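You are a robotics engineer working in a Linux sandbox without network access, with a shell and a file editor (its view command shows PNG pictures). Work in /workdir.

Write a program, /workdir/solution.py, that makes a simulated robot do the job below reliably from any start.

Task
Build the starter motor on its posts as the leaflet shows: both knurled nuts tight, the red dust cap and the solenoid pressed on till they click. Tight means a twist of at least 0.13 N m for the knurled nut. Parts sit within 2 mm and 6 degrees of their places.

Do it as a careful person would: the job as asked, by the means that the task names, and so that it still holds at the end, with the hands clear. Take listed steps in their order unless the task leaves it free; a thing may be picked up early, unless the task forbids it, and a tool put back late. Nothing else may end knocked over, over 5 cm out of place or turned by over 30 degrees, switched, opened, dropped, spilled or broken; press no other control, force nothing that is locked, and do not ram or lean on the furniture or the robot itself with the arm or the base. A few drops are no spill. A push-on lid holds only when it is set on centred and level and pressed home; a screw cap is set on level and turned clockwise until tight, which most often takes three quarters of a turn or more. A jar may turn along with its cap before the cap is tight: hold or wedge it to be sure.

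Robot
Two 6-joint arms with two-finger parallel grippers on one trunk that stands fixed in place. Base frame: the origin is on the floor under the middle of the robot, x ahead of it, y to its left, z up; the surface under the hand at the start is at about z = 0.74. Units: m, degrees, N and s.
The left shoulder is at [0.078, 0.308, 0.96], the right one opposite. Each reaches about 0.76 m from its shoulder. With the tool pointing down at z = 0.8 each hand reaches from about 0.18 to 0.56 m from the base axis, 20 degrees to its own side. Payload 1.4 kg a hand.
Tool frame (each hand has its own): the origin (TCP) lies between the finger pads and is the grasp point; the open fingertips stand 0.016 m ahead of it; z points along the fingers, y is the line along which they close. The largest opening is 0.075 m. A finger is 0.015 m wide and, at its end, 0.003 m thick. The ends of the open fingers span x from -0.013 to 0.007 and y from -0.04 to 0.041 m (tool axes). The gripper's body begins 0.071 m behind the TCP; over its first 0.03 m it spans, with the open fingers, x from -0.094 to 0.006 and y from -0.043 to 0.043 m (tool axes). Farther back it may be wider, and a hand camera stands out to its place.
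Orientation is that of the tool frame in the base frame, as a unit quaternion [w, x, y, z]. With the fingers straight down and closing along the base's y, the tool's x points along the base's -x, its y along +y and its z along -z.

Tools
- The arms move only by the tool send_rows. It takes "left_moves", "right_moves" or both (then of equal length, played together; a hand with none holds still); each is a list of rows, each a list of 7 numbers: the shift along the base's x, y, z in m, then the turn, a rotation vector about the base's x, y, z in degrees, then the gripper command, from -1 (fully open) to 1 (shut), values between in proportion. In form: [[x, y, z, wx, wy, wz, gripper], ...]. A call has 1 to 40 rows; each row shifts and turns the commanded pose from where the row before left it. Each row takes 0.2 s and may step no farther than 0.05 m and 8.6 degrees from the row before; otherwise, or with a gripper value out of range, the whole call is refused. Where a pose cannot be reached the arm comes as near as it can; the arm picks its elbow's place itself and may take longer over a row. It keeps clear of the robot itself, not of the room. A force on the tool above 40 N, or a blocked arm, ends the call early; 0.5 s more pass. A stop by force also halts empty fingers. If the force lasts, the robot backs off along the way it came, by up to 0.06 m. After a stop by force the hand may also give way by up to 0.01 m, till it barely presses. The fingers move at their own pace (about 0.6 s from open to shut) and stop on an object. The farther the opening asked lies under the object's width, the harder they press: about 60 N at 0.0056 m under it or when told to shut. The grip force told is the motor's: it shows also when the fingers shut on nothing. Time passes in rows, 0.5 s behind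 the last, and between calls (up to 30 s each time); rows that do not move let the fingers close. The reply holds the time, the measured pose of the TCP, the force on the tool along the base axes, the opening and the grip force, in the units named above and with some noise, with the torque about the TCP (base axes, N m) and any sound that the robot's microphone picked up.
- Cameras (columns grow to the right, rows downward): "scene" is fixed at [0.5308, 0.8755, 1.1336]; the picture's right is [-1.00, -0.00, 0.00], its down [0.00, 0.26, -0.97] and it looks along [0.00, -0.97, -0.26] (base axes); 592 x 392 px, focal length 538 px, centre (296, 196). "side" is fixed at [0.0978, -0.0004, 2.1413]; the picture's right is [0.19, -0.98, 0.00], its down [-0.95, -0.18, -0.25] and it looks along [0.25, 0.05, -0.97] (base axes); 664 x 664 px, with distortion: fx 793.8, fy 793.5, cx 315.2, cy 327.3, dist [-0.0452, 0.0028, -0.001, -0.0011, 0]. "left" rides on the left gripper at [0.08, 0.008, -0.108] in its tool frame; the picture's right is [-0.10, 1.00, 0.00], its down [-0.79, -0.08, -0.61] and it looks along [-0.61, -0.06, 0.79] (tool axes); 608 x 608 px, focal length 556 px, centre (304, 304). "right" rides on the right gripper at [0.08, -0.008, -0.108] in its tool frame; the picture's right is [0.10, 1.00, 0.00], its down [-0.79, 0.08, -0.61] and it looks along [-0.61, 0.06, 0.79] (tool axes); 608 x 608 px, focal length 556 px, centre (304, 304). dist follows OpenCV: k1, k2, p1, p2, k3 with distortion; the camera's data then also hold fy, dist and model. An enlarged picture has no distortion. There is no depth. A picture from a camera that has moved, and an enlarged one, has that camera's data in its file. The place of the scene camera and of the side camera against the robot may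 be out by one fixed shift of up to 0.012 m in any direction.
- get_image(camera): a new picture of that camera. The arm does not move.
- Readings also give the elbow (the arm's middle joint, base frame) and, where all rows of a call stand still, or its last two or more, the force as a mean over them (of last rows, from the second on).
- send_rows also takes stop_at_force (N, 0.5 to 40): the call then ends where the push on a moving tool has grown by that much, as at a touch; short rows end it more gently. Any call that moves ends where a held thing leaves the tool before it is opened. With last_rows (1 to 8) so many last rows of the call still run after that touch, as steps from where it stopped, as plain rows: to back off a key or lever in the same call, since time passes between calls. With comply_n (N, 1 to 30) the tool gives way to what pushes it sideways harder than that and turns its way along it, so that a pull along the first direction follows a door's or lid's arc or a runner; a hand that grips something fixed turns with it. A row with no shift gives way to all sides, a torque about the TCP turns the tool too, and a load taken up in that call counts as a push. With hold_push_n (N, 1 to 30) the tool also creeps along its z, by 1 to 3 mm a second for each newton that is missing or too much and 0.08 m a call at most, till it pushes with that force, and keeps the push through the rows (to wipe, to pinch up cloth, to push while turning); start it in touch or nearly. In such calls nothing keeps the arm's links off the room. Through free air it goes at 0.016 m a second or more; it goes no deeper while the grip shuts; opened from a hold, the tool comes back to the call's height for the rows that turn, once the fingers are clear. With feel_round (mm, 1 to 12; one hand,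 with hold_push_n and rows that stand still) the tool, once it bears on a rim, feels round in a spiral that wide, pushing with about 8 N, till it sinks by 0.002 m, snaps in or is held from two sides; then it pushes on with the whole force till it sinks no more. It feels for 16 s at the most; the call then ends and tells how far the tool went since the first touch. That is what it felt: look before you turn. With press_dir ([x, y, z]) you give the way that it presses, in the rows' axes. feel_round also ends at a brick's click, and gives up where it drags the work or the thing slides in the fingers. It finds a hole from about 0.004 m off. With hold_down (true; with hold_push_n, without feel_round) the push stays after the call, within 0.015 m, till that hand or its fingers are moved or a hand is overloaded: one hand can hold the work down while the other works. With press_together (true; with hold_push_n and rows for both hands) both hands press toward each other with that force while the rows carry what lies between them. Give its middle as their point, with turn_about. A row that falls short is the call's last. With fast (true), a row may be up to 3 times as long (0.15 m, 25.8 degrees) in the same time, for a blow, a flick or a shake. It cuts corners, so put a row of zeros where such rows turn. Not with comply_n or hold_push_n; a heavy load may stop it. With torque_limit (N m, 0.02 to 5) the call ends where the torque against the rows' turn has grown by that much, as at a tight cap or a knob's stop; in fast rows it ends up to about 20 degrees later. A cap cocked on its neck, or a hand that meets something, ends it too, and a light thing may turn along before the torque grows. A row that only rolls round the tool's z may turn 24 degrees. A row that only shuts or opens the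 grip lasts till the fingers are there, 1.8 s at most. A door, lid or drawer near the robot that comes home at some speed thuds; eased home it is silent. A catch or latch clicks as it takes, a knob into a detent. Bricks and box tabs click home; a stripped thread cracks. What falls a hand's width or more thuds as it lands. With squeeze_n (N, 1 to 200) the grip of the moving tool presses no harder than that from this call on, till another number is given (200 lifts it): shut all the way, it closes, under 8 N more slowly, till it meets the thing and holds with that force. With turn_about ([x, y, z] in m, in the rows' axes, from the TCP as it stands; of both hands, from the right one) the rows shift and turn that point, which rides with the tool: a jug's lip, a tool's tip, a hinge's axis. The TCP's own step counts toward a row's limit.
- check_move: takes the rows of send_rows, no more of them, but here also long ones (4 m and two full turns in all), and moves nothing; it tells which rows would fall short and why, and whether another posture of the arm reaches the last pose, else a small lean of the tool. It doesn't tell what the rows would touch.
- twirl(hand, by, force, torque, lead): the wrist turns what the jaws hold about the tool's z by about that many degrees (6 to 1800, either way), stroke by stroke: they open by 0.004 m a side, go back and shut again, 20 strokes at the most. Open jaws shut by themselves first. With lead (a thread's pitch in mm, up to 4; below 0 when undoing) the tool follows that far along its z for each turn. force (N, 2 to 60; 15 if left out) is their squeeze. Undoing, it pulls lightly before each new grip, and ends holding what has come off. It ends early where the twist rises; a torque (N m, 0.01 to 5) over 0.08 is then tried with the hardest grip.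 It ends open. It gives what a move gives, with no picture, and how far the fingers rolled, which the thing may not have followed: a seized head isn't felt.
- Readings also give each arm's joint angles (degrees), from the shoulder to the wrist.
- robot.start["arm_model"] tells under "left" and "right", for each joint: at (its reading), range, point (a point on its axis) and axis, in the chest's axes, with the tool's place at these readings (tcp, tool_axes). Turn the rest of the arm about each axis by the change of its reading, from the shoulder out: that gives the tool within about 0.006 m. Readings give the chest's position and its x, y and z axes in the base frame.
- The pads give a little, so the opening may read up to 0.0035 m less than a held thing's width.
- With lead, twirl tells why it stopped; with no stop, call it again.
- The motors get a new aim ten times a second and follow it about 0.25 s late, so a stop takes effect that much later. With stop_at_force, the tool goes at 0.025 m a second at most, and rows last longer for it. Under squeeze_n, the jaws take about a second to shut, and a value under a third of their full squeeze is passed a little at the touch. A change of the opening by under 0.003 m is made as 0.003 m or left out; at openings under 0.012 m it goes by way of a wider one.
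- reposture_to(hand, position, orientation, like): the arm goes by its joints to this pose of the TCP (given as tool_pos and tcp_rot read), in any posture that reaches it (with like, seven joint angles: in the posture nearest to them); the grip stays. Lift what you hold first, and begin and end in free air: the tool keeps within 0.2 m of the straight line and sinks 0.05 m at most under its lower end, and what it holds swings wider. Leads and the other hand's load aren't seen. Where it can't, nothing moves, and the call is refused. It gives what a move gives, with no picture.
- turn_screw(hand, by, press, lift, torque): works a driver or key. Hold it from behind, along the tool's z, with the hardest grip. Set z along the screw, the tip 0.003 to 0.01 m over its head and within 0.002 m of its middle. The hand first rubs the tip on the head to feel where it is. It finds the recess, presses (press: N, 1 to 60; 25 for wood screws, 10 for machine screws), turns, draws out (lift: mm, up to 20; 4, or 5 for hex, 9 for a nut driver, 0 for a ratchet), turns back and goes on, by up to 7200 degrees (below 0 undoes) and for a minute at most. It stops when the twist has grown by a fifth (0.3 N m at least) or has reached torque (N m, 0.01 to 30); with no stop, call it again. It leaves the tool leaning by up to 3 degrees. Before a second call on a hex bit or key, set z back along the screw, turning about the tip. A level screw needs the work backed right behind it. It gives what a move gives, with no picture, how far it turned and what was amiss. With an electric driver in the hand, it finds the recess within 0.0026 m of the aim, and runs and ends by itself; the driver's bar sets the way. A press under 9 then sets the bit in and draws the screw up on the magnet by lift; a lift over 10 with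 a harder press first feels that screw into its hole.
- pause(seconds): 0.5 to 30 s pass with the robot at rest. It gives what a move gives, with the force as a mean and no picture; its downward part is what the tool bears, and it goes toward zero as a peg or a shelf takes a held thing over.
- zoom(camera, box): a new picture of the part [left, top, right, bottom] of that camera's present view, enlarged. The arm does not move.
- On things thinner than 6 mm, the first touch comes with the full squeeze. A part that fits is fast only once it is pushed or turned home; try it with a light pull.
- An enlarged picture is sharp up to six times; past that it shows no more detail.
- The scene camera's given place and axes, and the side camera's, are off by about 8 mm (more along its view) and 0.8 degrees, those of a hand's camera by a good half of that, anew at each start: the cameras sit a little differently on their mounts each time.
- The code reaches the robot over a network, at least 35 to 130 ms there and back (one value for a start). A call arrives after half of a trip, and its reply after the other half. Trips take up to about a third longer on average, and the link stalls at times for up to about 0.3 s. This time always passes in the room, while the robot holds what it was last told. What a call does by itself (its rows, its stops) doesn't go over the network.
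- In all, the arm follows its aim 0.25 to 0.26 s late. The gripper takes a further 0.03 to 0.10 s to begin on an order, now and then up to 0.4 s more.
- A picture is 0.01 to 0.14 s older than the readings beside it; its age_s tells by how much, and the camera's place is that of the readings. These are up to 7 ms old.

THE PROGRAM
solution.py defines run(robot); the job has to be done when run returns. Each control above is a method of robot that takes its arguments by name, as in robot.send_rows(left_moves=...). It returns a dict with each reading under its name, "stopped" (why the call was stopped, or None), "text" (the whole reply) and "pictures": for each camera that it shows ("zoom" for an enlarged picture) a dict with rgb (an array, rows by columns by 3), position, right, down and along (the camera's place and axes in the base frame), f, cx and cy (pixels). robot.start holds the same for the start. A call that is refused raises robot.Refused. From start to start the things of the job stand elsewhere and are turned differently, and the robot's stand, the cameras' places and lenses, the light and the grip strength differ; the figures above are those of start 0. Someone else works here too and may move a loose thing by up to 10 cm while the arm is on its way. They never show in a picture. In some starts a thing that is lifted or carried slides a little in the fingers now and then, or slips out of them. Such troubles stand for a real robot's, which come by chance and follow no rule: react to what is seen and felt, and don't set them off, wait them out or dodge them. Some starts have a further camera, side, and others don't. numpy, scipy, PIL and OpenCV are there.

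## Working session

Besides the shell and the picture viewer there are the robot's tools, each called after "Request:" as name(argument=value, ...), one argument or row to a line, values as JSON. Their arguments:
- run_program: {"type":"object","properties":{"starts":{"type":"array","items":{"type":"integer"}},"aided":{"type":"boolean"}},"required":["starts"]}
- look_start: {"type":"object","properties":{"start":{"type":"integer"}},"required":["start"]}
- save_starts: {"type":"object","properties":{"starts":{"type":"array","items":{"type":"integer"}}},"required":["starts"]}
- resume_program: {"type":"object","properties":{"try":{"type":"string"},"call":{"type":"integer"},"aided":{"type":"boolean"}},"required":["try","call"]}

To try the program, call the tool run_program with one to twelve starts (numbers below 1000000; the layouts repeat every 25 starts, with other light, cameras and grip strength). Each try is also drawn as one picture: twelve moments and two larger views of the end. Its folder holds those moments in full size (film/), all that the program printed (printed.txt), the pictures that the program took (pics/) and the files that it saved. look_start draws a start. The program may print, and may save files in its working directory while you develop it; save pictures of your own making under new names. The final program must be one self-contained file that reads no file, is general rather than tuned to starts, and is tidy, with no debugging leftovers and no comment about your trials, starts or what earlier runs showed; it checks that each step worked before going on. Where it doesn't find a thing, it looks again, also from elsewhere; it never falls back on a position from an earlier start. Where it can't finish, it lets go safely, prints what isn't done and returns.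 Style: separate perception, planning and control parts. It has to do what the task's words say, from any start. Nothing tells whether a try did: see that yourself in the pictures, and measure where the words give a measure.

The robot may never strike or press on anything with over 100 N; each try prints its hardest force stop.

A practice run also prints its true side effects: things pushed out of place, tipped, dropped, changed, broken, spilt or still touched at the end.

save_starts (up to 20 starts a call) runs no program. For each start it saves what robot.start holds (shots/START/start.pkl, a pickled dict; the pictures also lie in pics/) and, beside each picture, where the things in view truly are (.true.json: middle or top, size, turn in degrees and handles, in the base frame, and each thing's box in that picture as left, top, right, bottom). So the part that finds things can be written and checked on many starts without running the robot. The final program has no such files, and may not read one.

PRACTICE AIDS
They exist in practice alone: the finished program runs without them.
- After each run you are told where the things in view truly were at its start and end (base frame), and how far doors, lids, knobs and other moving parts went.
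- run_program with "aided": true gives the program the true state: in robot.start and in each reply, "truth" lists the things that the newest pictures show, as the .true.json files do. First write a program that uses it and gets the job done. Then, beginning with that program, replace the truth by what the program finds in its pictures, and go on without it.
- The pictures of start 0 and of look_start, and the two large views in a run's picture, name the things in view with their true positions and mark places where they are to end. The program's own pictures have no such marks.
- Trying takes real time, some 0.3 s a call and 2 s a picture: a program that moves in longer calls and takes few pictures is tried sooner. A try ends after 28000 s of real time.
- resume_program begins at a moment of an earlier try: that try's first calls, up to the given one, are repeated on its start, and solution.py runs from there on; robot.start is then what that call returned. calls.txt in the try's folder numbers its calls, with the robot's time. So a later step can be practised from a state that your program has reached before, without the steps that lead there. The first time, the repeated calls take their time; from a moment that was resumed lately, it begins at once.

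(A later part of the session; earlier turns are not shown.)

```bash
cd /workdir && cat src/l_survey.py src/mm_scout.py
```

```text
from k_sight import *

CELL = 2.5 * MM
LEAST_CREDIT, CLEAR_CREDIT = 0.3, 0.52
# Parts are looked for in this order. Those of one tier may look alike, and compete for what is seen.
TIERS = ([FRAME], [ARMATURE, CAP], [SOLENOID, RING, BRUSH_PLATE], [BRACKET, COVER, PINION], [CARRIER, PLUNGER, FORK],
         [NUT, PLANET, SPRING])
KEY_PAINTS = {kind: kind.shape.paints[:1] for kind in KINDS} | {ARMATURE: ["copper"], PINION: ["brass", "dark"], SOLENOID: ["brass", "black"]}
# Parts that look much the same when they are turned end for end about a point at some height of their axis.
TURNING_HEIGHTS = {kind: kind.height / 2 for kind in (NUT, CAP, RING)} | {PINION: 24.25 * MM}


def board_from_afar(view):
    """The middle of the board as a fixed camera shows it."""
    xs, ys = np.meshgrid(np.arange(0.1, 0.8, 0.004), np.arange(-0.45, 0.5, 0.004), indexing="ij")
    points = np.dstack([xs, ys, 0 * xs + TABLE_HEIGHT + BOARD_THICKNESS])
    pixels = view.project(points).astype(np.float32)
    top = cv2.remap(view.rgb, pixels[..., 0], pixels[..., 1], cv2.INTER_LINEAR).astype(float) + 10
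    blueness = top[..., 2] / top[..., 0] * (top[..., 1] > 55)
    blue = (blueness > min(1.25, 0.88 * np.percentile(blueness, 90))).astype(np.float32)
    cover = cv2.GaussianBlur(cv2.blur(blue, (137, 75), borderType=cv2.BORDER_CONSTANT), (0, 0), 3)
    return points.reshape(-1, 3)[cover.argmax()]


def housing_from_afar(view):
    starts, near = [], board_from_afar(view)
    for yaw in range(0, 360, 10):
        T = pose(turn(EZ, yaw), near)
        merit, shift = slide_search(HOUSING, T, view, 70, grain=1.5, most=200)
        starts.append((merit, slid(T, view, shift, apply(T, HOUSING.middle))))
    starts.sort(key=lambda start: -start[0])
    return max((fit_pose(HOUSING, T, [view], stiffness(40, (1, 1, 8)), slack=5) for _, T in starts[:4]),
               key=lambda fit: fit.score)


def coverage(view, points, bodies):
    """How well a view shows what is at some points, from 0 to 1."""
    shown = cv2.erode(open_map(view, bodies), np.ones((25, 25), np.uint8), borderValue=0)
    return look_up(shown, view, points) * np.minimum(0.45 / np.linalg.norm(points - view.eye, axis=-1), 1) ** 2


def find_table(views, world):
    """The corners of the stretch of the table on which parts can lie: from its near edge to the leaflet's foot."""
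    xs, ys = np.meshgrid(np.arange(0.05, 0.85, CELL), np.arange(-0.55, 0.55, 4 * CELL), indexing="ij")
    points = np.dstack([xs, ys, 0 * xs + world.board_top - BOARD_THICKNESS])
    shown = [look_up(open_map(view, []), view, points) for view in views]
    ground = sum(free * look_up(paint_map(view, paint), view, points) for view, free in zip(views, shown) for paint in ("board", "wood"))
    edge = xs[((ground - 0.3 * sum(shown)) / (sum(shown) + 0.1)).sum(1).cumsum().argmin(), 0]
    return np.array([(min(edge, world.board[0] - BOARD_HALF[0]) - 0.01, world.board[1] - 0.49), world.board + (0.3, 0.49)])


def find_leaflet(views, world):
    """The pose of the leaflet, which leans on its stand behind the board."""
    foot = pose(world.bench[:3, :3], [*world.board, world.board_top - BOARD_THICKNESS])
    shifts = np.array(list(itertools.product(np.arange(0.195, 0.32, 0.007), np.arange(-0.1, 0.1, 0.007), [0])))
    a, b, _, d = LEAFLET.solids[0].top
    across, up = (grid.ravel() for grid in np.meshgrid(np.linspace(-0.14, 1.14, 20), np.linspace(-0.15, 0.9, 12)))
    points = apply(foot, a + np.outer(across, b - a) + np.outer(up, d - a) + shifts[:, None])
    signs = np.where((across > 0) & (across < 1) & (up > 0), 1, -1)
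    votes = sum(look_up(open_map(view, world.motor()), view, points)
                * (look_up(cv2.dilate(paint_map(view, "white"), np.ones((5, 5), np.uint8)), view, points) - 0.5) @ signs for view in views)

    def fitted(T, rounds=3):
        fit = fit_pose(LEAFLET, T, views, stiffness((10, 10, 1), (0.2, 1.5, 3)), world.motor(), 8, np.zeros(3))
        return fitted(fit.T, rounds - 1) if rounds > 1 else fit

    starts = [foot @ pose(turn(EZ, yaw), shifts[votes.argmax()] + EY * aside * MM) for yaw in (-4, 4) for aside in (-14, 0, 14)]
    return max(map(fitted, starts), key=lambda fit: fit.score).T


class Evidence:
    """How far some views agree that each cell of a space above the table holds the key paint of a kind."""

    def __init__(self, kind, views, masks, area, table):
        self.corner = np.r_[area[0], table - 3 * CELL]
        self.size = np.r_[(area[1] - area[0]) / CELL, (2 * kind.shape.radius + BOARD_THICKNESS) / CELL + 6].astype(int)
        sums = np.zeros((*self.size[::-1], 2), np.float32)
        for view, mask in zip(views, masks):
            image = np.max([paint_map(view, paint) for paint in KEY_PAINTS[kind]], 0)
            image = cv2.blur(np.dstack([np.minimum(image, mask), mask]), (2, 2), anchor=(0, 0))
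            lens = np.array([[view.f, 0, view.centre[0] - SHRINK], [0, view.f, view.centre[1] - SHRINK], [0, 0, SHRINK]])
            projection = lens @ inv(view.camera)[:3] @ pose(np.eye(3) * CELL, self.corner)
            for k, layer in enumerate(sums):
                layer += cv2.warpPerspective(image, np.c_[projection[:, :2], projection[:, 2:] @ [k, 1]], tuple(self.size[:2].tolist()),
                                             flags=cv2.WARP_INVERSE_MAP | cv2.INTER_NEAREST)
        self.cells = np.ascontiguousarray((sums[..., 0] / (sums[..., 1] + 100)).T)

    def at(self, middles, offsets):
        """For each of some middles the mean evidence at some offsets from it."""
        cells = ((middles[:, None] - self.corner + offsets) / CELL + 0.5).astype(np.int32)
        return self.cells.take(np.ravel_multi_index(cells.T, self.size, mode="clip")).mean(0)

    def spots(self, world, reach):
        """Places on the table within some reach of which there is something, but for those behind the leaflet's foot."""
        found = cv2.dilate((self.cells[:, :, 3:].max(2) > 0.45).astype(np.uint8), np.ones((2 * int(reach / CELL) + 1,) * 2, np.uint8))
        spots = np.argwhere(found) * CELL + self.corner[:2]
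        x, y, _ = apply(inv(world.leaflet), np.c_[spots, spots[:, 0]]).T
        return spots[(x < 0) | (np.abs(y) > 0.215)]


def attitudes(kind):
    """The ways in which a part can rest on level ground, but for turns that hardly show."""
    turns = range(0, kind.period, 15) if kind in (FORK, BRACKET, BRUSH_PLATE) else [0]
    ways = [turn(EZ, a) @ turn(EY, tilt) for tilt in ([0] if kind.flips else [0, 195 if kind is FORK else 180]) for a in turns]
    if kind.lying_tilt:
        turns = range(0, 180 if kind.flips else 360, 10 if kind.height > 50 * MM else 20)
        ways += [turn(EZ, a) @ turn(EY, kind.lying_tilt) @ turn(EZ, 180 - side) for a in turns for side in kind.sides or [180]]
    return ways


def rest_heights(world, shape, R, spots):
    """The height of a shape's middle when it is let down, turned by R, on the table, and on the board at some spots."""
    axes = world.bench[:3, :3]
    points = (shape.skin - shape.middle) @ R.T @ axes
    points = points[np.argsort(points[:, 2])]
    points = points[points[:, 2] < points[0, 2] + BOARD_THICKNESS + 3 * MM]
    points = points[np.sort(np.unique(np.floor(points[:, :2] / (4 * MM)) @ [1, 999], return_index=True)[1])]
    local = (spots - world.board) @ axes[:2, :2]
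    over = np.ones((len(spots), len(points)), bool)
    for k in (0, 1):
        places, rows = np.unique(np.round(local[:, k] / MM), return_inverse=True)
        over &= (np.abs(places[:, None] * MM + points[:, k]) < BOARD_HALF[k] - MM)[rows]
    return world.board_top - BOARD_THICKNESS - points[0, 2], over.any(1) * (world.board_top - points[over.argmax(1), 2])


def resting_places(world, kind, spots):
    """Attitudes of a part, each with the places of its middle at which it could rest so: level, or off the board's edge."""
    local = (spots - world.board) @ world.bench[:2, :2]
    for R in attitudes(kind):
        table, board = rest_heights(world, kind.shape, R, spots)
        yield R, np.c_[spots, np.maximum(table, board)][world.on_board(spots, 5 * MM) | (board < table + 4 * MM)]
        for axis, side in itertools.product((0, 1), (-1, 1)):
            outward, beyond = world.bench[:3, axis] * side, local[:, axis] * side - BOARD_HALF[axis]
            within = kind.shape.radius if kind is CARRIER else 4 * MM
            near = spots[(beyond > -within) & (beyond < kind.shape.radius) & (np.abs(local[:, 1 - axis]) < BOARD_HALF[1 - axis] + 10 * MM)]
            if len(near) and (R[2, 2] > 0.9 and kind.stands or R[2, 2] < -0.9 and not kind.period or abs(R[:, 2] @ outward) > 0.3):
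                for leaning in (turn(cross(EZ, outward), tilt) @ R for tilt in (13, 20, 28, 38)):
                    table, board = rest_heights(world, kind.shape, leaning, near)
                    yield leaning, np.c_[near, np.maximum(table, board)][np.abs(board - table + MM) < 3 * MM]


@functools.lru_cache(256)
def telling_points(kind, up):
    """Points, from its middle, at which a part shows its key paint when a direction of it is up, and points round those."""
    shape = Shape([solid for solid in kind.shape.solids if getattr(solid, "paint", None) in KEY_PAINTS[kind]])
    inside, outside = shape.bulk(), shape.bulk(3.0, 6.0)
    if KEY_PAINTS[kind][0] in ("steel", "copper", "brown"):
        inside = shape.bulk(-2.0, 0.0, 600)
        inside = inside[np.isinf(kind.shape.cast(shape.middle + up, inside + np.array(up) * 3 * MM)[0])]
        outside = outside[np.argsort(np.linalg.norm(outside[:, None] - inside, axis=2).min(1))[:100]]
    return [np.random.default_rng(0).permutation(points)[:40] - kind.shape.middle for points in (inside, outside)]


def likely_places(world, kind, evidence, count, breadth):
    """Yields the places where a part would fill the evidence best, each with the ways in which it could lie there.

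    A way is an attitude, places for the part's middle, and how well it would fill the evidence at each."""
    shape, ways = kind.shape, []
    for R, middles in resting_places(world, kind, evidence.spots(world, shape.radius / 3)):
        inside, outside = (points @ R.T for points in telling_points(kind, tuple(R[2].round())))
        for some, least in ((3, 0.12), (9, 0.25)):
            middles = middles[evidence.at(middles, inside[:some]) > least]
        if len(middles):
            ways.append((R, middles, evidence.at(middles, inside) - 0.85 * evidence.at(middles, outside)))
    for _ in range(count if ways else 0):
        _, middles, merits = max(ways, key=lambda way: way[2].max())
        middle, best, here = middles[merits.argmax()], merits.max(), []
        if best < 0.06:
            return
        for R, middles, merits in ways:
            distances = np.linalg.norm(middles - middle, axis=1)
            near = (distances < 0.4 * breadth * shape.radius + 4 * MM) & (merits > 0.4 * best - 0.05)
            if near.any():
                here.append((R, middles[near], merits[near]))
            merits[distances < 0.8 * shape.radius] = -1
        yield sorted(here, key=lambda way: -way[2].max() - 0.1 * (way[0][2, 2] > 0.999))[:30 * breadth ** 2]


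def way_poses(shape, R, middles):
    poses = np.tile(pose(R), (len(middles), 1, 1))
    poses[:, :3, 3] = middles - R @ shape.middle
    return poses


def likeliest_ways(shape, ways, views, occluders, count=5):
    """Those poses among some ways of lying whose edges some views bear out best, and how well they do."""
    starts = []
    for R, middles, merits in ways:
        poses = way_poses(shape, R, middles)
        edges = [seen_edges(shape, poses[merits.argmax()], view, occluders, 80) for view in views]
        borne = sum(pose_merits(shape, poses, view, some, 1.6) for view, some in zip(views, edges))
        merits = borne / (sum(len(some[0]) for some in edges) + 20) + 0.25 * merits
        starts.append((merits.max(), poses[merits.argmax()]))
    starts.sort(key=lambda start: -start[0])
    return starts[0][0], [T for _, T in starts[:count] + [start for start in starts[count:] if start[1][2, 2] > 0.999][:2]]


def best_views(shape, T, views, masks, count=3):
    """Those views that show the most of a shape, from different sides."""
    points, middle = apply(T, shape.bulk(count=50)), apply(T, shape.middle)
    shares = np.array([look_up(mask, view, points).mean() for view, mask in zip(views, masks)])
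    merits = shares ** 2 / np.sqrt([view.pixel_size(middle) for view in views])
    lines = np.array([unit(view.eye - middle) for view in views])
    chosen = []
    while len(chosen) < count and shares[merits.argmax()] > 0.3 and merits.max() > 0:
        chosen.append(merits.argmax())
        merits *= np.clip(0.5 + np.linalg.norm(lines - lines[chosen[-1]], axis=1), 0, 1)
        merits[chosen[-1]] = 0
    return [views[k] for k in chosen]


def other_ways(kind, T):
    """Poses that differ from one only in ways that hardly show: turned about the axis, or end for end."""
    turns = spins(wrap(np.arange(0, kind.period, 12), kind.period)) if kind.period and kind is not FORK else np.eye(4)[None]
    if kind in TURNING_HEIGHTS:
        turns = np.concatenate([turns, pose(turn(EX, 180), EZ * 2 * TURNING_HEIGHTS[kind]) @ turns])
    return T @ turns


def refined(kind, T, views, occluders, prior):
    """The best fit of a part among the ways in which it may lie where it was found. The way given wins a close call."""
    if kind is FRAME:
        return fit_part(kind, T, views, prior, occluders, 1.5)
    given, *others = other_ways(kind, T)
    if len(others) > 3:
        others.sort(key=lambda T: -support(kind, fit_pose(kind.shape, T, views, prior, occluders, 0.3, most=250), views, occluders))
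    fits = [fit_pose(kind.shape, T, views, prior, occluders, 1.5) for T in [given, *others[:3]]]
    return max(fits, key=lambda fit: support(kind, fit, views, occluders) * (1.03 if fit is fits[0] else 1))


def painted(kind, fit, views, occluders):
    shares = [paint_share(kind, T, [view], occluders) for view, T in zip(views, fit.seen_at)]
    return np.average(shares, weights=fit.counts + 1e-6)


def support(kind, fit, views, occluders):
    """How much speaks for one fit of a part against others. Parts seldom lie upside down."""
    return (fit.score - 0.25) * math.sqrt(fit.count) * painted(kind, fit, views, occluders) * (1 - 0.06 * (fit.T[2, 2] < -0.7))


def credit_for(kind, fit, views, occluders):
    """How well both the edges and the colours of some views bear out a part at a fitted pose."""
    return fit.score * min(painted(kind, fit, views, occluders) / 0.7, 1) * min(fit.count / 60, 1)


def grounded(world, kind, T):
    """A fitted pose made level and set on the ground, where it is nearly so."""
    middle, axis = apply(T, kind.shape.middle), T[:3, 2]
    tilt = min((0, kind.lying_tilt, 180), key=lambda tilt: abs(tilt - angle_between(axis, EZ)))
    if abs(tilt - angle_between(axis, EZ)) < 3 + 0.04 / kind.shape.radius:
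        T = turned_about(T, aligning(axis, turn(EZ, yaw_of(axis)) @ turn(EY, tilt)[:, 2]), middle)
    drop = middle[2] - np.maximum(*rest_heights(world, kind.shape, T[:3, :3], middle[None, :2]))[0]
    return shifted(T, -EZ * drop * (abs(drop) < 4 * MM))


def pierces_leaflet(world, shape, T):
    foot, _, _, head = LEAFLET.solids[0].top
    x, y, z = (apply(inv(world.leaflet) @ T, shape.skin) - foot * [1, 0, 1]).T
    return ((x - z * head[0] / head[2] > 5 * MM) & (np.abs(y) < abs(foot[1]) - 5 * MM)).any()


def shows_paints(kind, poses, views, occluders):
    return any(least_paint_share(kind, T, views, occluders) > 0.15 for T in poses)


def candidates(world, kind, count, views, masks, area, breadth):
    """The likeliest things of a kind that some views show in an area, each with its credit as its score.

    A breadth of 2 tries many more places and ways of lying than one of 1."""
    evidence = Evidence(kind, views, masks, area, world.board_top - BOARD_THICKNESS)
    shape, occluders, prior, places, things = kind.shape, world.bodies(), stiffness((4, 4, 1), (6, 6, 15)), [], []
    for ways in likely_places(world, kind, evidence, 4 * (count + 5 * breadth), breadth):
        poses = [way_poses(shape, R, middles)[merits.argmax()] for R, middles, merits in ways[:4]]
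        near = best_views(shape, poses[0], views, masks)
        if near and (breadth > 1 or shows_paints(kind, poses, near, occluders)):
            merit, starts = likeliest_ways(shape, ways, near, occluders)
            if shows_paints(kind, poses + starts, near, occluders):
                places.append((merit, starts, near))
        if len(places) == count + 5 * breadth:
            break
    for _, starts, near in sorted(places, key=lambda place: -place[0])[:count + 2 * breadth]:
        if sum(thing.score > 0.62 for thing in things) < count + (kind in TIERS[-1]):
            fit = max((fit_pose(shape, T, near, prior, occluders, 2.5, most=200) for T in starts),
                      key=lambda fit: support(kind, fit, near, occluders))
            if credit_for(kind, fit, near, occluders) > 0.7 * LEAST_CREDIT and not pierces_leaflet(world, shape, fit.T):
                fit = refined(kind, fit.T, near, occluders, prior)
                things.append(Thing(kind, grounded(world, kind, fit.T), credit_for(kind, fit, near, occluders)))
            note("candidate", kind=kind.name, credit=round(credit_for(kind, fit, near, occluders), 2), at=apply(fit.T, kind.shape.middle) / MM, fit=fit)
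    return things


def is_certain(thing, sure, views, world):
    """Whether a part that has been found needs no closer look."""
    if thing.kind is FRAME:
        occluders = world.bodies(without=thing)
        if not label_turn(fit_pose(FRAME.shape, thing.T, views, stiffness(1, 1), occluders, 1.0), views, occluders)[2]:
            return False
    return thing.score > sure + 0.15 * (thing.T[2, 2] < -0.5 and not thing.kind.flips)


def displaced_things(world, views, area):
    """The loose parts of an area that some views show not to be in their places any more."""
    masks, things = [open_map(view, world.motor()) for view in views], []
    for thing in world.loose:
        kind, occluders = thing.kind, world.bodies(without=thing)
        near = best_views(kind.shape, thing.T, views, masks)
        if near and (area[0] < thing.middle[:2]).all() and (thing.middle[:2] < area[1]).all():
            fit = fit_pose(kind.shape, thing.T, near, stiffness((3, 3, 1), 3), occluders, 2.5, most=200)
            note("still there?", kind=kind.name, credit=round(credit_for(kind, fit, near, occluders), 2), fit=fit)
            if fit.count > 80 and credit_for(kind, fit, near, occluders) < 0.25:
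                things.append(thing)
    return things


def overlap(a, b):
    """The larger share of either of two bodies that lies within the other's hull."""
    return max((p[0].hull_distance(apply(inv(p[1]) @ q[1], q[0].bulk(count=50))) < 0).mean() for p, q in ((a, b), (b, a)))


def find_things(world, wanted, views, area, breadth):
    """Adds to the world those of some kinds of things that the views show in an area.

    Returns the kinds not found, and for each of them the likeliest thing that was turned down, if there is one."""
    wanted, hunches = list(wanted), {}
    for tier in TIERS:
        known = [body for body in world.bodies() if body[0] is not LEAFLET]
        masks = [open_map(view, known) for view in views] if set(tier) & set(wanted) else None
        found = [thing for kind in tier if kind in wanted
                 for thing in candidates(world, kind, wanted.count(kind), views, masks, area, breadth)]
        for thing in sorted(found, key=lambda thing: -thing.score):
            if thing.kind in wanted and all(overlap(thing.body, rival.body) < 0.25 for rival in world.loose):
                if thing.score > (CLEAR_CREDIT if world.is_doubted(thing) else LEAST_CREDIT):
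                    wanted.remove(thing.kind)
                    world.loose.append(thing)
                else:
                    hunches.setdefault(thing.kind, thing)
    return wanted, [thing for kind, thing in hunches.items() if kind in wanted]
from m_mover import *

CEILING = Shape([box(-300, 450, -500, 500, 100, 130, "black")])


class Scout:
    """Looks over the table from above: to calibrate the arms, and to find parts."""

    def __init__(self, job):
        self.rig, self.sight, self.mover, self.world = job.rig, job.sight, job.mover, job.world
        self.calibration, self.views, self.hand, self.table = job.calibration, [], HANDS[1], None
        self.chance = np.random.default_rng(0)

    def look_at(self, point, radius=0.0, steep=0.85):
        """Adds a view of a point, enlarged to a radius if one is given, from a side from which none has seen it yet."""
        earlier = [unit(point - view.eye) for view in self.views if view.shows(view.project(point), 60)]

        def preference(lines):
            length = np.linalg.norm(lines, axis=1)
            lines = lines / length[:, None]
            repeats = sum(np.exp(-np.square(lines - line).sum(1) / 0.2) for line in earlier)
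            return 3 * np.abs(lines[:, 2] + steep) + 8 * np.abs(length - 0.38) + repeats * (1.5 if radius else 0.4)

        hands = sorted(HANDS, key=lambda hand: -SIDE[hand] * point[1] - 0.05 * (hand == self.hand))
        return any(self.go_and_look(hand, point, (0.34, 0.38, 0.42, 0.47), preference, radius) for hand in hands)

    def go_and_look(self, hand, point, distances, preference, radius=0.0):
        """Takes a picture of a point, keeping the hands above whatever may stand on the table unseen."""
        occluders = self.world.motor() + [(HOLDERS, self.world.bench)]
        occluders += [thing.body for thing in self.world.loose if np.linalg.norm(thing.middle - point) > thing.kind.shape.girth]
        points = point + np.vstack([np.zeros(3), *(heading(a) * radius / 3 for a in QUARTERS)])
        self.world.unseen = [(CEILING, self.world.bench)]
        try:
            self.mover.park(other(hand))
            if not self.mover.look_from(hand, points, distances, preference, occluders):
                return False
        except Lost:
            raise
        except Stuck:
            return False
        finally:
            self.world.unseen = []
        self.hand = hand
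        self.views.append(self.sight.picture(hand, point if radius else None, radius))
        return True

    def tour(self, area, count):
        """Adds views of an area, each of the stretch that has been seen the least. Yields them as they are taken."""
        xs, ys = np.meshgrid(*(np.arange(a, b, 0.02) for a, b in area.T), indexing="ij")
        cells = np.dstack([xs, ys, 0 * xs + self.world.board_top])
        tried = np.zeros(xs.shape)
        for _ in range(count):
            seen = sum(coverage(view, cells, self.world.motor()) for view in self.views) + tried
            wants = cv2.GaussianBlur(0.35 ** seen, (0, 0), 3.5, borderType=cv2.BORDER_CONSTANT)
            wants *= (1 + 0.5 * (ys * SIDE[self.hand] > 0)) * self.chance.uniform(0.9, 1.1, xs.shape)
            point = cells.reshape(-1, 3)[wants.argmax()]
            tried += 0.5 * (np.linalg.norm(cells - point, axis=2) < 0.1)
            if self.look_at(point):
                yield self.views[-1]

    def calibrate(self, scene):
        """Learns where the hands truly are against the bench, from views of the housing and the board."""
        sight, calibration = self.sight, self.calibration
        calibration.guess_bench(housing_from_afar(scene).T)
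        self.world.bench = calibration.bench()
        for hand in HANDS:
            sight.learn_fingers(hand, sight.lenses[hand])
        for hand in HANDS:
            views, found = [], 0
            for azimuth, elevation in ((-10, 55), (-60, 70), (-35, 40), (10, 70), (-70, 50), (-30, 60)):
                wanted = 0.3 * (heading(azimuth * SIDE[hand]) * math.cos(math.radians(elevation)) - EZ * math.sin(math.radians(elevation)))
                if found < 3 and self.go_and_look(hand, apply(self.world.bench, [0, -0.015, 0.07]), (0.3, 0.34),
                                                  lambda lines: np.linalg.norm(lines - wanted, axis=1) * 15):
                    views.append(self.views[-1])
                    sight.learn_fingers(hand, views[-1])
                    found += sight.learn_housing(views[-1])
                    self.world.bench = calibration.bench()
            if found < 2:
                raise Stuck("the housing can't be made out")
            sight.balances[hand] = balance_of(views, self.world.bench)
            for view in views:
                view.balance = sight.balances[hand]
                sight.learn_board(view)

    def survey(self, kinds):
        """Looks over the whole table, calibrating on as it goes, and finds the leaflet and some kinds of parts."""
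        world, sight = self.world, self.sight
        for view in self.tour(world.board + np.array([(-0.25, -0.44), (0.3, 0.44)]), 13):
            sight.learn_housing(view)
            sight.learn_board(view)
            world.bench = self.calibration.bench()
        for view in self.views:
            sight.place(view)
        world.leaflet, self.table = find_leaflet(self.views, world), find_table(self.views, world)
        self.find(kinds, self.table)

    def find(self, kinds, area):
        """Finds some kinds of parts in an area, with more views where they are missing or in doubt. Returns those not found."""
        world, known = self.world, list(self.world.loose)
        for sure, breadth in ((0.62, 1), (0.48, 2), (0, 2)):
            kinds, hunches = find_things(world, kinds, self.views, area, breadth)
            doubtful = [thing for thing in world.loose if thing not in known and sure and not is_certain(thing, sure, self.views, world)]
            note("found", missing=[kind.name for kind in kinds], doubtful=[(thing.kind.name, round(thing.score, 2)) for thing in doubtful])
            if kinds and sure:
                list(self.tour(area, 3))
            for thing in 2 * (doubtful + hunches) if sure else ():
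                self.look_at(thing.middle, thing.kind.shape.radius + 30 * MM, 0.7)
            for thing in doubtful:
                world.loose.remove(thing)
                kinds.append(thing.kind)
            known = list(world.loose)
        self.views = []
        return kinds

    def check_board(self):
        """Looks at the motor, which shows it if the board has slid with the parts that stand on it."""
        point = apply(self.world.bench, HOUSING.middle)
        if self.look_at(point):
            self.sight.motor_views([self.hand], point)

    def search(self, kind, near):
        """Looks for a lost part, and for others that have been moved: first near a point if one is given, then all over the table."""
        self.mover.park_both()
        self.check_board()
        missing = [kind]
        areas = [] if near is None else [(np.clip(near[:2] + [[-0.14], [0.14]], *self.table), 3)]
        for area, count in areas + [(self.table, 10)]:
            list(self.tour(area - [[0.04, 0], [0, 0]], count))
            for thing in displaced_things(self.world, self.views, area):
                self.world.loose.remove(thing)
                missing.append(thing.kind)
            missing = self.find(missing, area)
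            if not missing:
                return
        self.world.doubted = []
        raise Stuck(f"the {missing[0].name} can't be found")
```

```bash
cd /workdir && ls runs/054_start9/film | tail -4; ls runs/054_start9/pics | tail -30 | tr '\n' ' '; grep -v "still there" runs/054_start9/notes.txt | cut -c1-200 | grep -n "bracket" | head -30
```

```text
08_1131s.png
09_1330s.png
10_1644s.png
11_1876s.png
971_left.json 971_left.png 973_left.json 973_left.png 975_left.json 975_left.png 977_left.json 977_left.png 979_left.json 979_left.png 981_left.json 981_left.png 983_zoom.json 983_zoom.png 985_zoom.json 985_zoom.png 987_left.json 987_left.png 989_left.json 989_left.png 991_left.json 991_left.png 993_left.json 993_left.png 995_left.json 995_left.png 997_left.json 997_left.png 999_left.json 999_left.png 37: 37 72.6 candidate kind end bracket credit 0.78 at [447.66 264.92 763.15] score [0.79 0.76 0.8 ] n [673 470 591]
372:UPSET end bracket over [364. 279. 764.]
374:359 1242.8 candidate kind end bracket credit 0.13 at [304.22 225.92 764.48] score [0.15 0.27 0.19] n [225 291 255]
375:360 1242.8 candidate kind end bracket credit 0.08 at [235.85 268.61 752.34] score [0.22 0.12 0.18] n [290 272 304]
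376:361 1242.8 candidate kind end bracket credit 0.05 at [246.4  156.19 752.24] score [0.1 0.1] n [291 293]
377:362 1242.8 found missing ['end bracket'] doubtful []
378:363 1252.5 candidate kind end bracket credit 0.14 at [298.86 218.33 764.56] score [0.19 0.2  0.27] n [285 287 284]
379:364 1252.5 candidate kind end bracket credit 0.07 at [306.91 184.48 763.68] score [0.11 0.19 0.22] n [286 287 284]
380:365 1252.5 candidate kind end bracket credit 0.05 at [249.2  293.46 752.07] score [0.08 0.15 0.11] n [302 294 212]
381:366 1252.5 candidate kind end bracket credit 0.06 at [249.73 237.56 752.32] score [0.1  0.1  0.13] n [299 285 255]
382:367 1252.5 candidate kind end bracket credit 0.06 at [246.5  191.54 752.26] score [0.09 0.14 0.12] n [289 285 283]
383:368 1252.5 found missing ['end bracket'] doubtful []
384:369 1265.5 candidate kind end bracket credit 0.11 at [307.45 198.64 764.1 ] score [0.22 0.19 0.19] n [208 287 287]
385:370 1265.5 candidate kind end bracket credit 0.07 at [308.68 188.95 764.35] score [0.16 0.15 0.18] n [285 286 287]
386:371 1265.5 candidate kind end bracket credit 0.04 at [243.98 262.85 752.11] score [0.16 0.08 0.18] n [306 296 295]
387:372 1265.5 candidate kind end bracket credit 0.09 at [239.03 266.47 752.46] score [0.15 0.08 0.13] n [302 281 206]
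388:373 1265.5 candidate kind end bracket credit 0.08 at [224.82 416.52 752.48] score [0.19 0.25 0.05] n [285 287 285]
389:374 1265.5 found missing ['end bracket'] doubtful []
391:381 1300.0 candidate kind end bracket credit 0.15 at [303.2  229.26 764.3 ] score [0.24] n [288]
392:382 1300.0 candidate kind end bracket credit 0.11 at [302.56 188.81 765.18] score [0.22 0.22] n [283 194]
393:383 1300.0 candidate kind end bracket credit 0.2 at [219.48 318.33 752.34] score [0.16 0.44] n [171  30]
394:384 1300.0 found missing ['end bracket'] doubtful []
395:385 1316.5 candidate kind end bracket credit 0.08 at [225.68 461.38 752.3 ] score [0.24 0.08] n [262  13]
396:386 1316.5 candidate kind end bracket credit 0.2 at [302.32 216.36 764.1 ] score [0.25 0.3  0.16] n [283 219 124]
397:387 1316.5 candidate kind end bracket credit 0.15 at [222.08 429.17 752.36] score [0.19] n [296]
398:388 1316.5 candidate kind end bracket credit 0.1 at [242.79 138.59 752.55] score [0.12 0.19 0.13] n [309 294 179]
399:389 1316.5 candidate kind end bracket credit 0.16 at [238.74 288.35 752.18] score [0.17 0.21] n [303 274]
400:390 1316.5 found missing ['end bracket'] doubtful []
401:391 1329.8 candidate kind end bracket credit 0.22 at [302.38 216.22 763.91] score [0.25 0.3 ] n [673 494]
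402:392 1329.8 candidate kind end bracket credit 0.15 at [225.76 108.61 752.  ] score [0.12 0.17 0.29] n [287 281 128]
```

View /workdir/runs/054_start9/film.png

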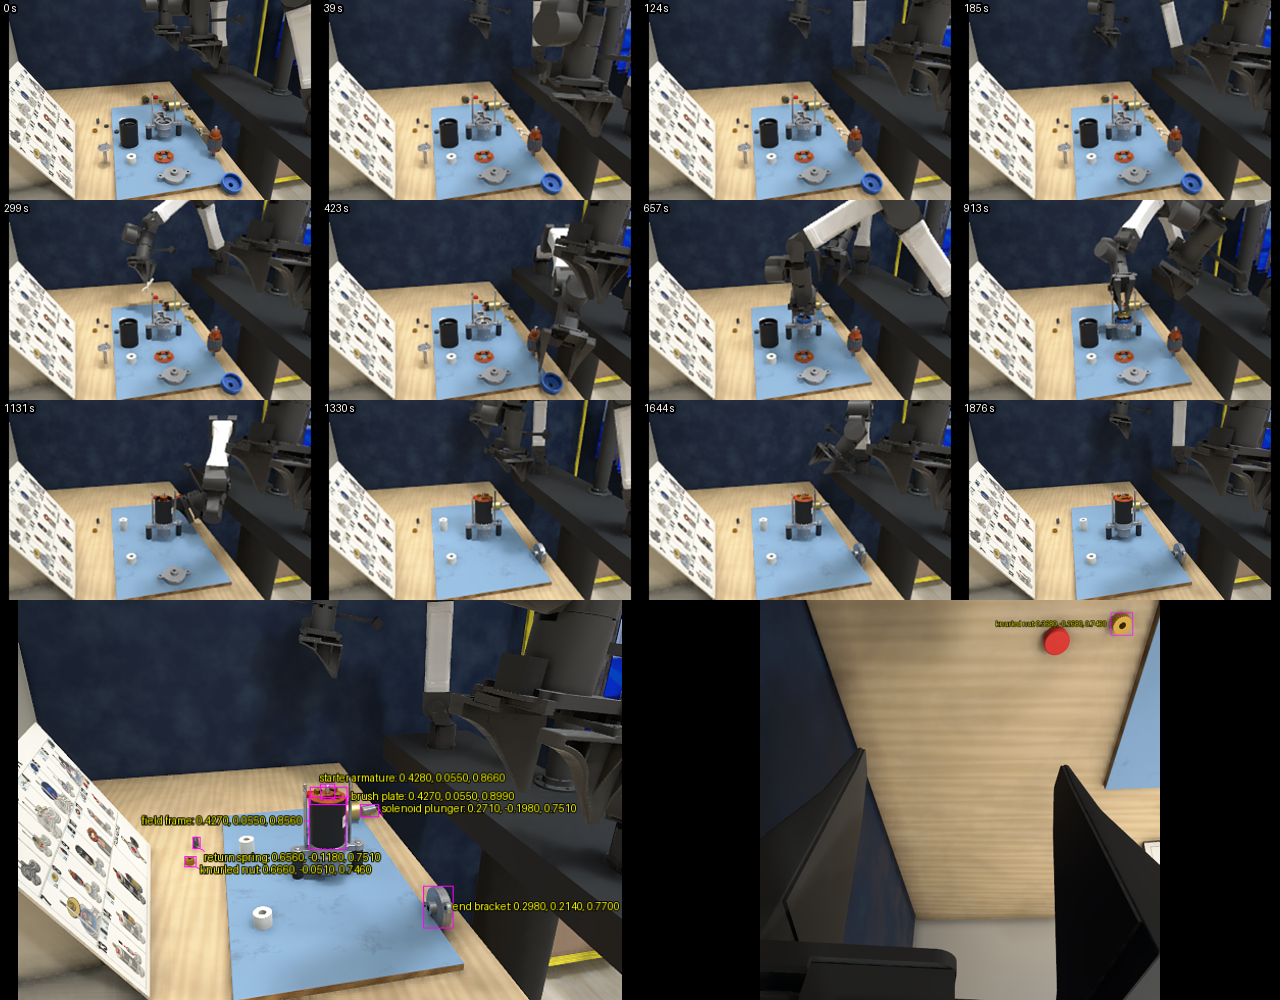

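```bash
cd /workdir && cat src/i_routes.py
```

```text
from h_grasps import *

REGRIP_COST = 2.5
PATH_MARGIN, ARM_MARGIN = 22 * MM, 22 * MM
STROKE_STEP, NUT_OPENING, NUT_GRIP_LOW, NUT_HEADROOM = 5, 30 * MM, 164 * MM, 35 * MM
# With the elbow straighter than this, an arm does not keep to a fine path.
LEAST_ELBOW = 44


def resting_pose(kind, spot, tilt, azimuth, up=-EX):
    """A part on a spot of the ground, its axis tilted toward a heading, with one of its own sides turned up."""
    R = turn(EZ, azimuth) @ turn(EY, tilt) @ turn(EZ, 180 - yaw_of(up))
    T = pose(R, spot - R @ kind.shape.middle)
    return shifted(T, EZ * (spot[2] - apply(T, kind.shape.skin)[:, 2].min()))


def come_to_rest(world, kind, T):
    """The pose that a part takes when it is let go on the board, and tips over its lowest point."""
    skin, axis = apply(T, kind.shape.skin), T[:3, 2]
    now = angle_between(axis, EZ)
    tilt = 0 if kind.stands and now < 78 else min((kind.lying_tilt, 180), key=lambda tilt: abs(tilt - now))
    T = turned_about(T, aligning(axis, turn(EZ, yaw_of(axis)) @ turn(EY, tilt)[:, 2]), skin[skin[:, 2].argmin()])
    return shifted(T, EZ * (world.board_top - apply(T, kind.shape.skin)[:, 2].min()))


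def staging_spots(world, thing, shunned):
    """Spots on the board, clear of all and of some more bodies: one near each shoulder and one between them."""
    cells = np.stack(np.meshgrid(np.arange(-0.15, 0.15, 0.015), np.arange(-0.27, 0.28, 0.015)), -1).reshape(-1, 2)
    spots = np.c_[world.board + cells @ world.bench[:2, :2].T, np.full(len(cells), world.board_top)]
    size = thing.kind.shape.radius
    spots = spots[world.on_board(spots, -size - 8 * MM)]
    room = np.full(len(spots), 0.09)
    for shape, T in world.bodies(without=thing) + list(shunned):
        centres = apply(T, shape.patches()[0][:, 0])
        room = np.minimum(room, np.linalg.norm(spots[:, None, :2] - centres[:, :2], axis=2).min(1) - size - 6 * MM)
    spots, room = spots[room > 10 * MM], room[room > 10 * MM]
    reaches = [np.linalg.norm(spots[:, :2] - SHOULDER[:2] * [1, SIDE[hand]], axis=1) for hand in HANDS]
    wants = [np.abs(reaches[0] - 0.3), np.abs(reaches[1] - 0.3), np.maximum(*reaches)]
    return [spots[k] for k in {int(np.argmin(want - 1.5 * room)) for want in wants if len(spots)}]


def falls(kind, up):
    """The ways to let go of a part, which has a direction up, so that it falls upright: the tilt that it is let go at,
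    the side of it that is up then, and its height over the board."""
    if kind in (PLANET, NUT, CAP):
        return [(30, -EX, 0)]
    if kind in (FORK, COVER, BRUSH_PLATE, BRACKET) and up[2] < -0.45:
        return [(70, EX, 15 * MM)]
    return [(40, kind.side_toward(up), 0)] * (kind is FORK)


def staging_poses(here, lying, shunned=()):
    """Poses to set a part down in, each with the pose in which it comes to rest."""
    kind, poses = here.setting.thing.kind, []
    for spot in staging_spots(here.setting.world, here.setting.thing, shunned):
        if kind.stands:
            poses += [[resting_pose(kind, spot, 0, a)] * 2 for a in range(0, kind.period or 1, 30)]
        if kind.lying_tilt and lying:
            poses += [[resting_pose(kind, spot, kind.lying_tilt, a, kind.side_toward(here.up))] * 2 for a in range(0, 360, 45)]
        if isinstance(here, Site) and here.T[2, 2] < -0.6 and not kind.flips:
            poses += [[resting_pose(kind, spot, 180, 0)] * 2]
        for tilt, side, height in falls(kind, here.up) * lying:
            poses += [[resting_pose(kind, spot + EZ * height, tilt, a + yaw_of(side) - 180, side), resting_pose(kind, spot, 0, a % (kind.period or 1))]
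                      for a in range(0, 360, 30 if kind.period else 45)]
    return poses


# A carry in one grip, from a source to a target. It leads on from the site where the part then rests.
Leg = namedtuple("Leg", "source target end")


def best_route(legs, starts, goals):
    """The first transfer of the cheapest chain of legs from one of some sites to one of some others, and its cost."""
    costs, settled = {leg: transfer_costs(leg.source, leg.target).min() for leg in legs}, {}
    while True:
        routes, live = {start: (0.0, []) for start in starts}, [leg for leg in legs if np.isfinite(costs[leg])]
        for leg in live * 4:
            so_far, route = routes.get(leg.source, (np.inf, None))
            if so_far + REGRIP_COST + costs[leg] < routes.get(leg.end, (np.inf,))[0]:
                routes[leg.end] = so_far + REGRIP_COST + costs[leg], route + [leg]
        cost, route = min((routes[goal] for goal in goals if goal in routes), key=lambda found: found[0], default=(np.inf, None))
        if route is None or all(leg in settled for leg in route):
            return route and settled[route[0]], cost
        leg = next(leg for leg in route if leg not in settled)
        settled[leg] = best_transfer(leg.source, leg.target)
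        costs[leg] = settled[leg].cost if settled[leg] else np.inf
        for other in live:
            if other not in settled and {other.source, other.target} & {leg.source, leg.target}:
                costs[other] = transfer_costs(other.source, other.target).min()


def legs_from(source, targets):
    """Legs from a source to some pairs of a site and the site that it leads on from, with the source's own grips."""
    return [Leg(source, site if site.grips is source.grips else Site(site.setting, site.T, site.step, source.grips), end)
            for site, end in targets if site is not source]


def next_transfer(here, step, direct=True):
    """The next move of a part toward its seat, straight there or to a spot where it can be gripped better, and the
    cost of the whole route."""
    setting, held = here.setting, isinstance(here, InHand)
    world, thing = setting.world, setting.thing
    there = Site(setting, world.leaning(step, world.seat(step)), step)
    legs = legs_from(here, [(there, there)] * direct)
    transfer, cost = best_route(legs, [here], [there])
    if cost < (5 if held else 3) * REGRIP_COST:
        return transfer, cost
    stages = []
    for T, rest in staging_poses(here, bool(held or here.T[2, 2] < 0.6 or not thing.kind.stands)):
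        site = Site(setting, T)
        stages.append((site, next((end for _, end in stages if np.allclose(end.T, rest)), site)))
    legs += legs_from(here, stages)
    for end in dict.fromkeys(end for _, end in stages):
        legs += legs_from(end, [(there, there)] + stages * bool(end.T[2, 2] < 0.9))
    transfer, cost = best_route(legs, [here], [there])
    grips = not held and (transfer is None or transfer.take.cost > 2.5) and spare_grips(here)
    if grips:
        anyhow = Site(setting, thing.T, grips=grips, tight=here.tight)
        transfer, cost = best_route(legs + legs_from(anyhow, [(there, there)] + stages), [here, anyhow], [there])
    return transfer, cost


def way_down(here, shunned=()):
    """The cheapest way to set a part down anywhere on the board: upright, else lying, else aslant or from a little height."""
    world, thing = here.setting.world, here.setting.thing
    options = [[T for T, rest in staging_poses(here, lying, shunned) if T is rest] for lying in (False, True)]
    if thing.kind.grams < 100:
        places = list(itertools.product(staging_spots(world, thing, shunned), range(0, 360, 45)))
        options += [[resting_pose(thing.kind, spot, tilt, a, here.up) for spot, a in places] for tilt in (20, 35)]
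    if isinstance(here, InHand):
        options += [[shifted(T, EZ * drop * MM) for T in options[1]] for drop in (7, 15)]
    for poses in options:
        sites = [Site(here.setting, T, grips=here.grips) for T in poses]
        transfer = best_route([Leg(here, site, site) for site in sites], [here], sites)[0]
        if transfer:
            return transfer
    return None


def rough_move(site):
    """The move that takes a part to the open board in any grip, even one that closes askew or only pinches it."""
    def move(grips):
        return way_down(Site(site.setting, site.T, grips=grips, tight=site.tight)) if grips else None

    grams = site.thing.kind.grams
    most = np.interp(grams, (20, 300), (45, 15))
    return move(spare_grips(site, np.linspace(-most, most, 13))) or move(grams < 20 and pinches(site))


def clearing_move(world, thing, planner, tight=False):
    """The move that takes a neighbour out of the way of a part for whose site a planner finds no move as things lie."""
    def distance(rival):
        return np.linalg.norm((rival.middle - thing.middle)[:2]) + 0.1 * (not rival.kind.stands)

    rest = copy.copy(world)
    for rival in sorted((rival for rival in world.loose if rival is not thing and distance(rival) < 0.3), key=distance):
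        rest.loose = [some for some in rest.loose if some is not rival]
        transfer = planner(Site(Setting(rest, thing), thing.T, tight=tight))
        if transfer:
            tools = transfer.source.tools(transfer.take.index), transfer.target.tools(transfer.give.index)
            shunned = [body for tool in tools for body in gripper_bodies(tool, FULL_OPENING) + [(CAMERA_BODY, tool)]]
            move = way_down(Site(Setting(world, rival), rival.T), shunned + [(thing.kind.shape, transfer.target.T), rival.body])
            if move:
                return move
            rest.loose.append(rival)
    return None


def awkward_move(world, thing, step):
    """The first move for a part that has no plain way to its seat. The surer means are tried first."""
    def plain_move(site):
        return next_transfer(site, step)[0]

    roomy, tight = (Site(Setting(world, thing), thing.T, tight=tight) for tight in (False, True))
    return (clearing_move(world, thing, plain_move) or rough_move(roomy) or plain_move(tight) or rough_move(tight)
            or clearing_move(world, thing, rough_move) or clearing_move(world, thing, rough_move, tight=True))


def joint_steps(hand, a, b, reach, degrees):
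    """Joint angles from a (left out) to b, in steps that move the tool by no more than reach and degrees."""
    count = 1
    while True:
        joints = np.linspace(a, b, count + 1)
        tools = [arm_chain(hand, q)[0] for q in joints]
        worst = max(max(d / reach, angle / degrees) for d, angle in map(gap, tools, tools[1:]))
        if worst <= 1:
            return joints[1:], tools[1:]
        count = max(count + 1, int(count * worst))


class Traveller:
    """An arm as the path planner sees it: its opening, what it holds, and the balls that cover the other arm."""

    def __init__(self, world, hand, width, load, other):
        self.world, self.hand, self.width, self.load, self.other = world, hand, width, load, other
        self.obstacles = world.obstacles()

    def room(self, tools):
        room = np.minimum(self.obstacles.clearance(tools, self.width, self.width, self.load, PATH_MARGIN),
                          ground_clearance(self.world, tools, self.width))
        room = np.min([room, trunk_gap(self.hand, tools) + 10 * MM, self.obstacles.wrist_clearance(self.hand, tools)], 0)
        if self.load:
            points = transformed(tools @ self.load[1], self.load[0].skin[::15])
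            room = np.minimum(room, (points[..., 2] - self.world.ground(points, 10 * MM)).min(1))
        return room

    def arm_gap(self, q):
        balls = arm_balls(self.hand, q)
        if self.load:
            middle = apply(arm_chain(self.hand, q)[0] @ self.load[1], self.load[0].middle)
            balls = np.vstack([balls[0], middle]), np.r_[balls[1], self.load[0].radius]
        return ball_gap(balls, self.other)

    def margin_of(self, corners):
        """The share of the wanted distance that a path keeps; less is wanted toward ends that are tight themselves."""
        steps = [joint_steps(self.hand, a, b, 0.018, 6) for a, b in zip(corners, corners[1:])]
        joints = np.vstack([corners[:1]] + [joints for joints, _ in steps])
        tools = np.array([arm_chain(self.hand, corners[0])[0]] + [tool for _, tools in steps for tool in tools])
        way = np.r_[0, np.cumsum(np.linalg.norm(np.diff(tools[:, :3, 3], axis=0), axis=1))]

        def kept(values, margin):
            eased = np.minimum(values[0] + 0.15 * way, values[-1] + 0.15 * (way[-1] - way)) - 3 * MM
            return np.where(values < eased, values / margin, 1).min()

        share = kept(self.room(tools), PATH_MARGIN)
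        return min(share, kept(np.array([self.arm_gap(q) for q in joints]), ARM_MARGIN)) if share > 0.3 else share

    def lifted(self, q, by):
        """The joints with the hand higher up: straight up where the arm reaches, else swung up from the shoulder."""
        above, margin = solve_joints(self.hand, raised(arm_chain(self.hand, q)[0], EZ * by))
        return above[0] if margin[0] > 4 else np.maximum(q - np.eye(6)[1] * by / (7 * MM), JOINT_LOW + 4)

    def path(self, start, goal):
        """Corners of a clear path in the joints, without the start, and the pace for it; None if none is found."""
        heights = (0, 0.04, 0.08, 0.13, 0.19, 0.26)
        options = []
        for up, down, swing in itertools.product(heights, heights, (0, 15, 35)):
            corners = [start] + [self.lifted(start, up)] * (up > 0) + [self.lifted(goal, down)] * (down > 0) + [goal]
            if swing:
                k = 1 + (up > 0)
                middle = (corners[k - 1] + corners[k]) / 2 + np.array([0, -1, 0.4, 0, 0, 0]) * swing
                corners.insert(k, np.clip(middle, JOINT_LOW + 4, JOINT_HIGH - 4))
            options.append(np.array(corners))
        options.sort(key=lambda corners: np.abs(np.diff(corners, axis=0) * [1, 1.3, 1, 0.7, 0.7, 0.7]).max(1).sum())
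        best, most = None, 0.35
        for corners in options:
            share = self.margin_of(corners)
            if share > 0.99:
                return corners[1:], 1.0
            if share > most + 0.05:
                best, most = (corners[1:], 0.5), share
        return best


def stroke_options(obstacles, axis, hand, tilt):
    """Tool poses all round a nut's axis, counterclockwise and twice over, and their costs for a hand."""
    R = leaning_tool(0, tilt)
    tool = pose(R, -R @ [-1.5, 0, 12] * MM)
    tool = raised(tool, EZ * (NUT_GRIP_LOW - apply(tool, gripper_points(np.array([18 * MM]))[0])[:, 2].min()))
    tools = raised(spins(np.arange(0, 720, STROKE_STEP)) @ tool, axis)
    costs, joints = reach_cost(hand, tools), solve_joints(hand, tools)[0]
    usable = (costs < 2.5) & (joints[:, 2] > LEAST_ELBOW) & (obstacles.wrist_clearance(hand, tools) > 5 * MM)
    usable[usable] = obstacles.clearance(tools[usable], 18 * MM, NUT_OPENING, enough=3 * MM) > 1.5 * MM
    usable[1:] &= np.abs(np.diff(joints, axis=0)).max(1) < 4 * STROKE_STEP
    return tools, np.where(usable, costs, np.inf)


def best_stroke(world, axis, nut):
    """The hand and the clockwise tool poses of the best stroke round a nut's axis, and the pose to come in at."""
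    options, obstacles = [], world.obstacles(without=nut)
    for hand, tilt in itertools.product(HANDS, range(0, 51, 10)):
        tools, costs = stroke_options(obstacles, axis, hand, tilt)
        headroom, failures = np.minimum(solve_joints(hand, raised(tools, EZ * NUT_HEADROOM))[1], 15), world.failures_near(hand, tools)
        for first in np.flatnonzero(np.isfinite(costs[:len(costs) // 2])):
            count = np.r_[np.isfinite(costs[first:first + 220 // STROKE_STEP + 1]), False].argmin()
            rows = np.arange(first, first + count)[::-1]
            if count * STROKE_STEP > 40 and headroom[rows].max() > 5:
                merit = count * STROKE_STEP - 1.2 * tilt - 30 * costs[rows].mean() - 35 * failures[rows].max()
                options.append((merit, hand, tools[rows], headroom[rows].argmax()))
    return max(options, key=lambda option: option[0])[1:] if options else None


# A push on the side of a planet: the hand's pose with one fingertip a little behind the planet, the direction of
# the push, and the hand's straight way from there into free air.
Nudge = namedtuple("Nudge", "cost hand tool opening ahead way")
NUDGE_SLACK = 1.7 * MM


def nudge_options(world, planet, sense, count=4000):
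    """Pushes on a planet that turn the carrier in a sense, from among many that are drawn at random. They lack their way."""
    rng, top = np.random.default_rng(0), apply(world.bench @ planet.T, EZ * PLANET.height)
    outward = unit((top - world.bench[:3, 3]) * [1, 1, 0])
    ahead, openings, sides = sense * cross(EZ, outward), rng.choice([45, 60, 72], count) * MM, rng.choice([-1, 1], count)
    skew, tilt, out, dip = rng.uniform((-40, 25, -7 * MM, 3.2 * MM), (40, 60, 2 * MM, 5 * MM), (count, 4)).T
    tools = np.array([pose(leaning_tool(*angles)) for angles in zip(yaw_of(outward) + skew, tilt * rng.choice([-1, 1], count))])
    tips = top + np.outer(out, outward) - 12 * MM * ahead + np.outer(5.4 * MM * np.sin(np.radians(tilt)) - dip, EZ)
    tools[:, :3, 3] = tips - tools[:, :3, 2] * 16 * MM - tools[:, :3, 1] * (sides * (openings / 2 + 1.35 * MM))[:, None]
    own, rest = Obstacles([(PLANET.shape, world.bench @ planet.T)]), world.obstacles(without=planet)

    def room(obstacles, shift):
        return obstacles.clearance(raised(tools, shift * MM), openings, openings, enough=4 * MM)

    for _ in range(2):
        tools = raised(tools, np.outer(room(own, 0) - NUDGE_SLACK, ahead))
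    fitting = (np.abs(room(own, 0) - NUDGE_SLACK) < 0.3 * MM) & (room(rest, 0) > MM)
    tools, openings = tools[fitting], openings[fitting]
    if fitting.any():
        spare = np.minimum(room(rest, 0), room(rest, 4 * ahead))
        gain = NUDGE_SLACK - np.max([room(own, ahead + miss) for miss in (EZ, 0.7 * outward, -0.7 * outward)], 0)
        for hand in HANDS:
            costs = reach_cost(hand, tools) + 2 * world.failures_near(hand, tools) + 2 * MM / np.maximum(spare, 1e-4) - 1.5 * gain / MM
            usable = (spare > 0.8 * MM) & (gain > 0.35 * MM) & (costs < 8) & (solve_joints(hand, tools)[0][:, 2] > LEAST_ELBOW)
            for k in np.flatnonzero(usable & (rest.wrist_clearance(hand, tools) > 5 * MM)):
                yield Nudge(costs[k], hand, tools[k], openings[k], ahead, None)


def best_nudge(world, sense):
    options = [nudge for thing in world.built if thing.kind is PLANET for nudge in nudge_options(world, thing, sense)]
    obstacles = [world.obstacles()]
    for nudge in sorted(options, key=lambda nudge: nudge.cost)[:60]:
        way = way_out(nudge.hand, nudge.tool, nudge.opening, obstacles)[1]
        if way is not None:
            return nudge._replace(way=way)
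    return None


def looking_tools(mount, distances):
    """Tool poses that put the origin in the free part of the hand camera's picture, and the lines of sight."""
    sight = mount[:3, :3] @ unit([0, -0.22, 1])
    tools, lines = [], []
    for elevation, azimuth in itertools.product((20, 30, 40, 50, 60, 70, 80), range(-180, 180, 15)):
        line = heading(azimuth) * math.cos(math.radians(elevation)) - EZ * math.sin(math.radians(elevation))
        R = frame_from(line, -heading(azimuth)) @ frame_from(sight, EX).T
        for roll, distance in itertools.product(range(-100, 101, 20), distances):
            rolled = turn(line, roll) @ R
            tools.append(pose(rolled, -line * distance - rolled @ mount[:3, 3]))
            lines.append(line * distance)
    return np.array(tools), np.array(lines)


def best_viewpoint(traveller, choices, points, occluders, preference, start):
    """Joints from which a hand's camera sees some points well. preference gives a cost to each line of sight."""
    tools, lines = choices
    target = points.mean(0)
    tools = raised(tools, target)
    joints = solve_joints(traveller.hand, tools)[0]
    costs = reach_cost(traveller.hand, tools) + preference(lines) + np.abs(joints - start).max(1) / 250
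    best, best_cost = None, np.inf
    order = np.argsort(costs)[:np.isfinite(costs).sum()]
    for batch in np.array_split(order, len(order) // 40 + 1):
        if not len(batch) or costs[batch[0]] > best_cost:
            break
        for k in batch[traveller.room(tools[batch]) >= PATH_MARGIN]:
            if costs[k] < best_cost and traveller.arm_gap(joints[k]) > ARM_MARGIN + 10 * MM:
                cost = costs[k] + 3 * hidden(target - lines[k], points, occluders).mean()
                if cost < best_cost:
                    best, best_cost = joints[k], cost
    return best
```

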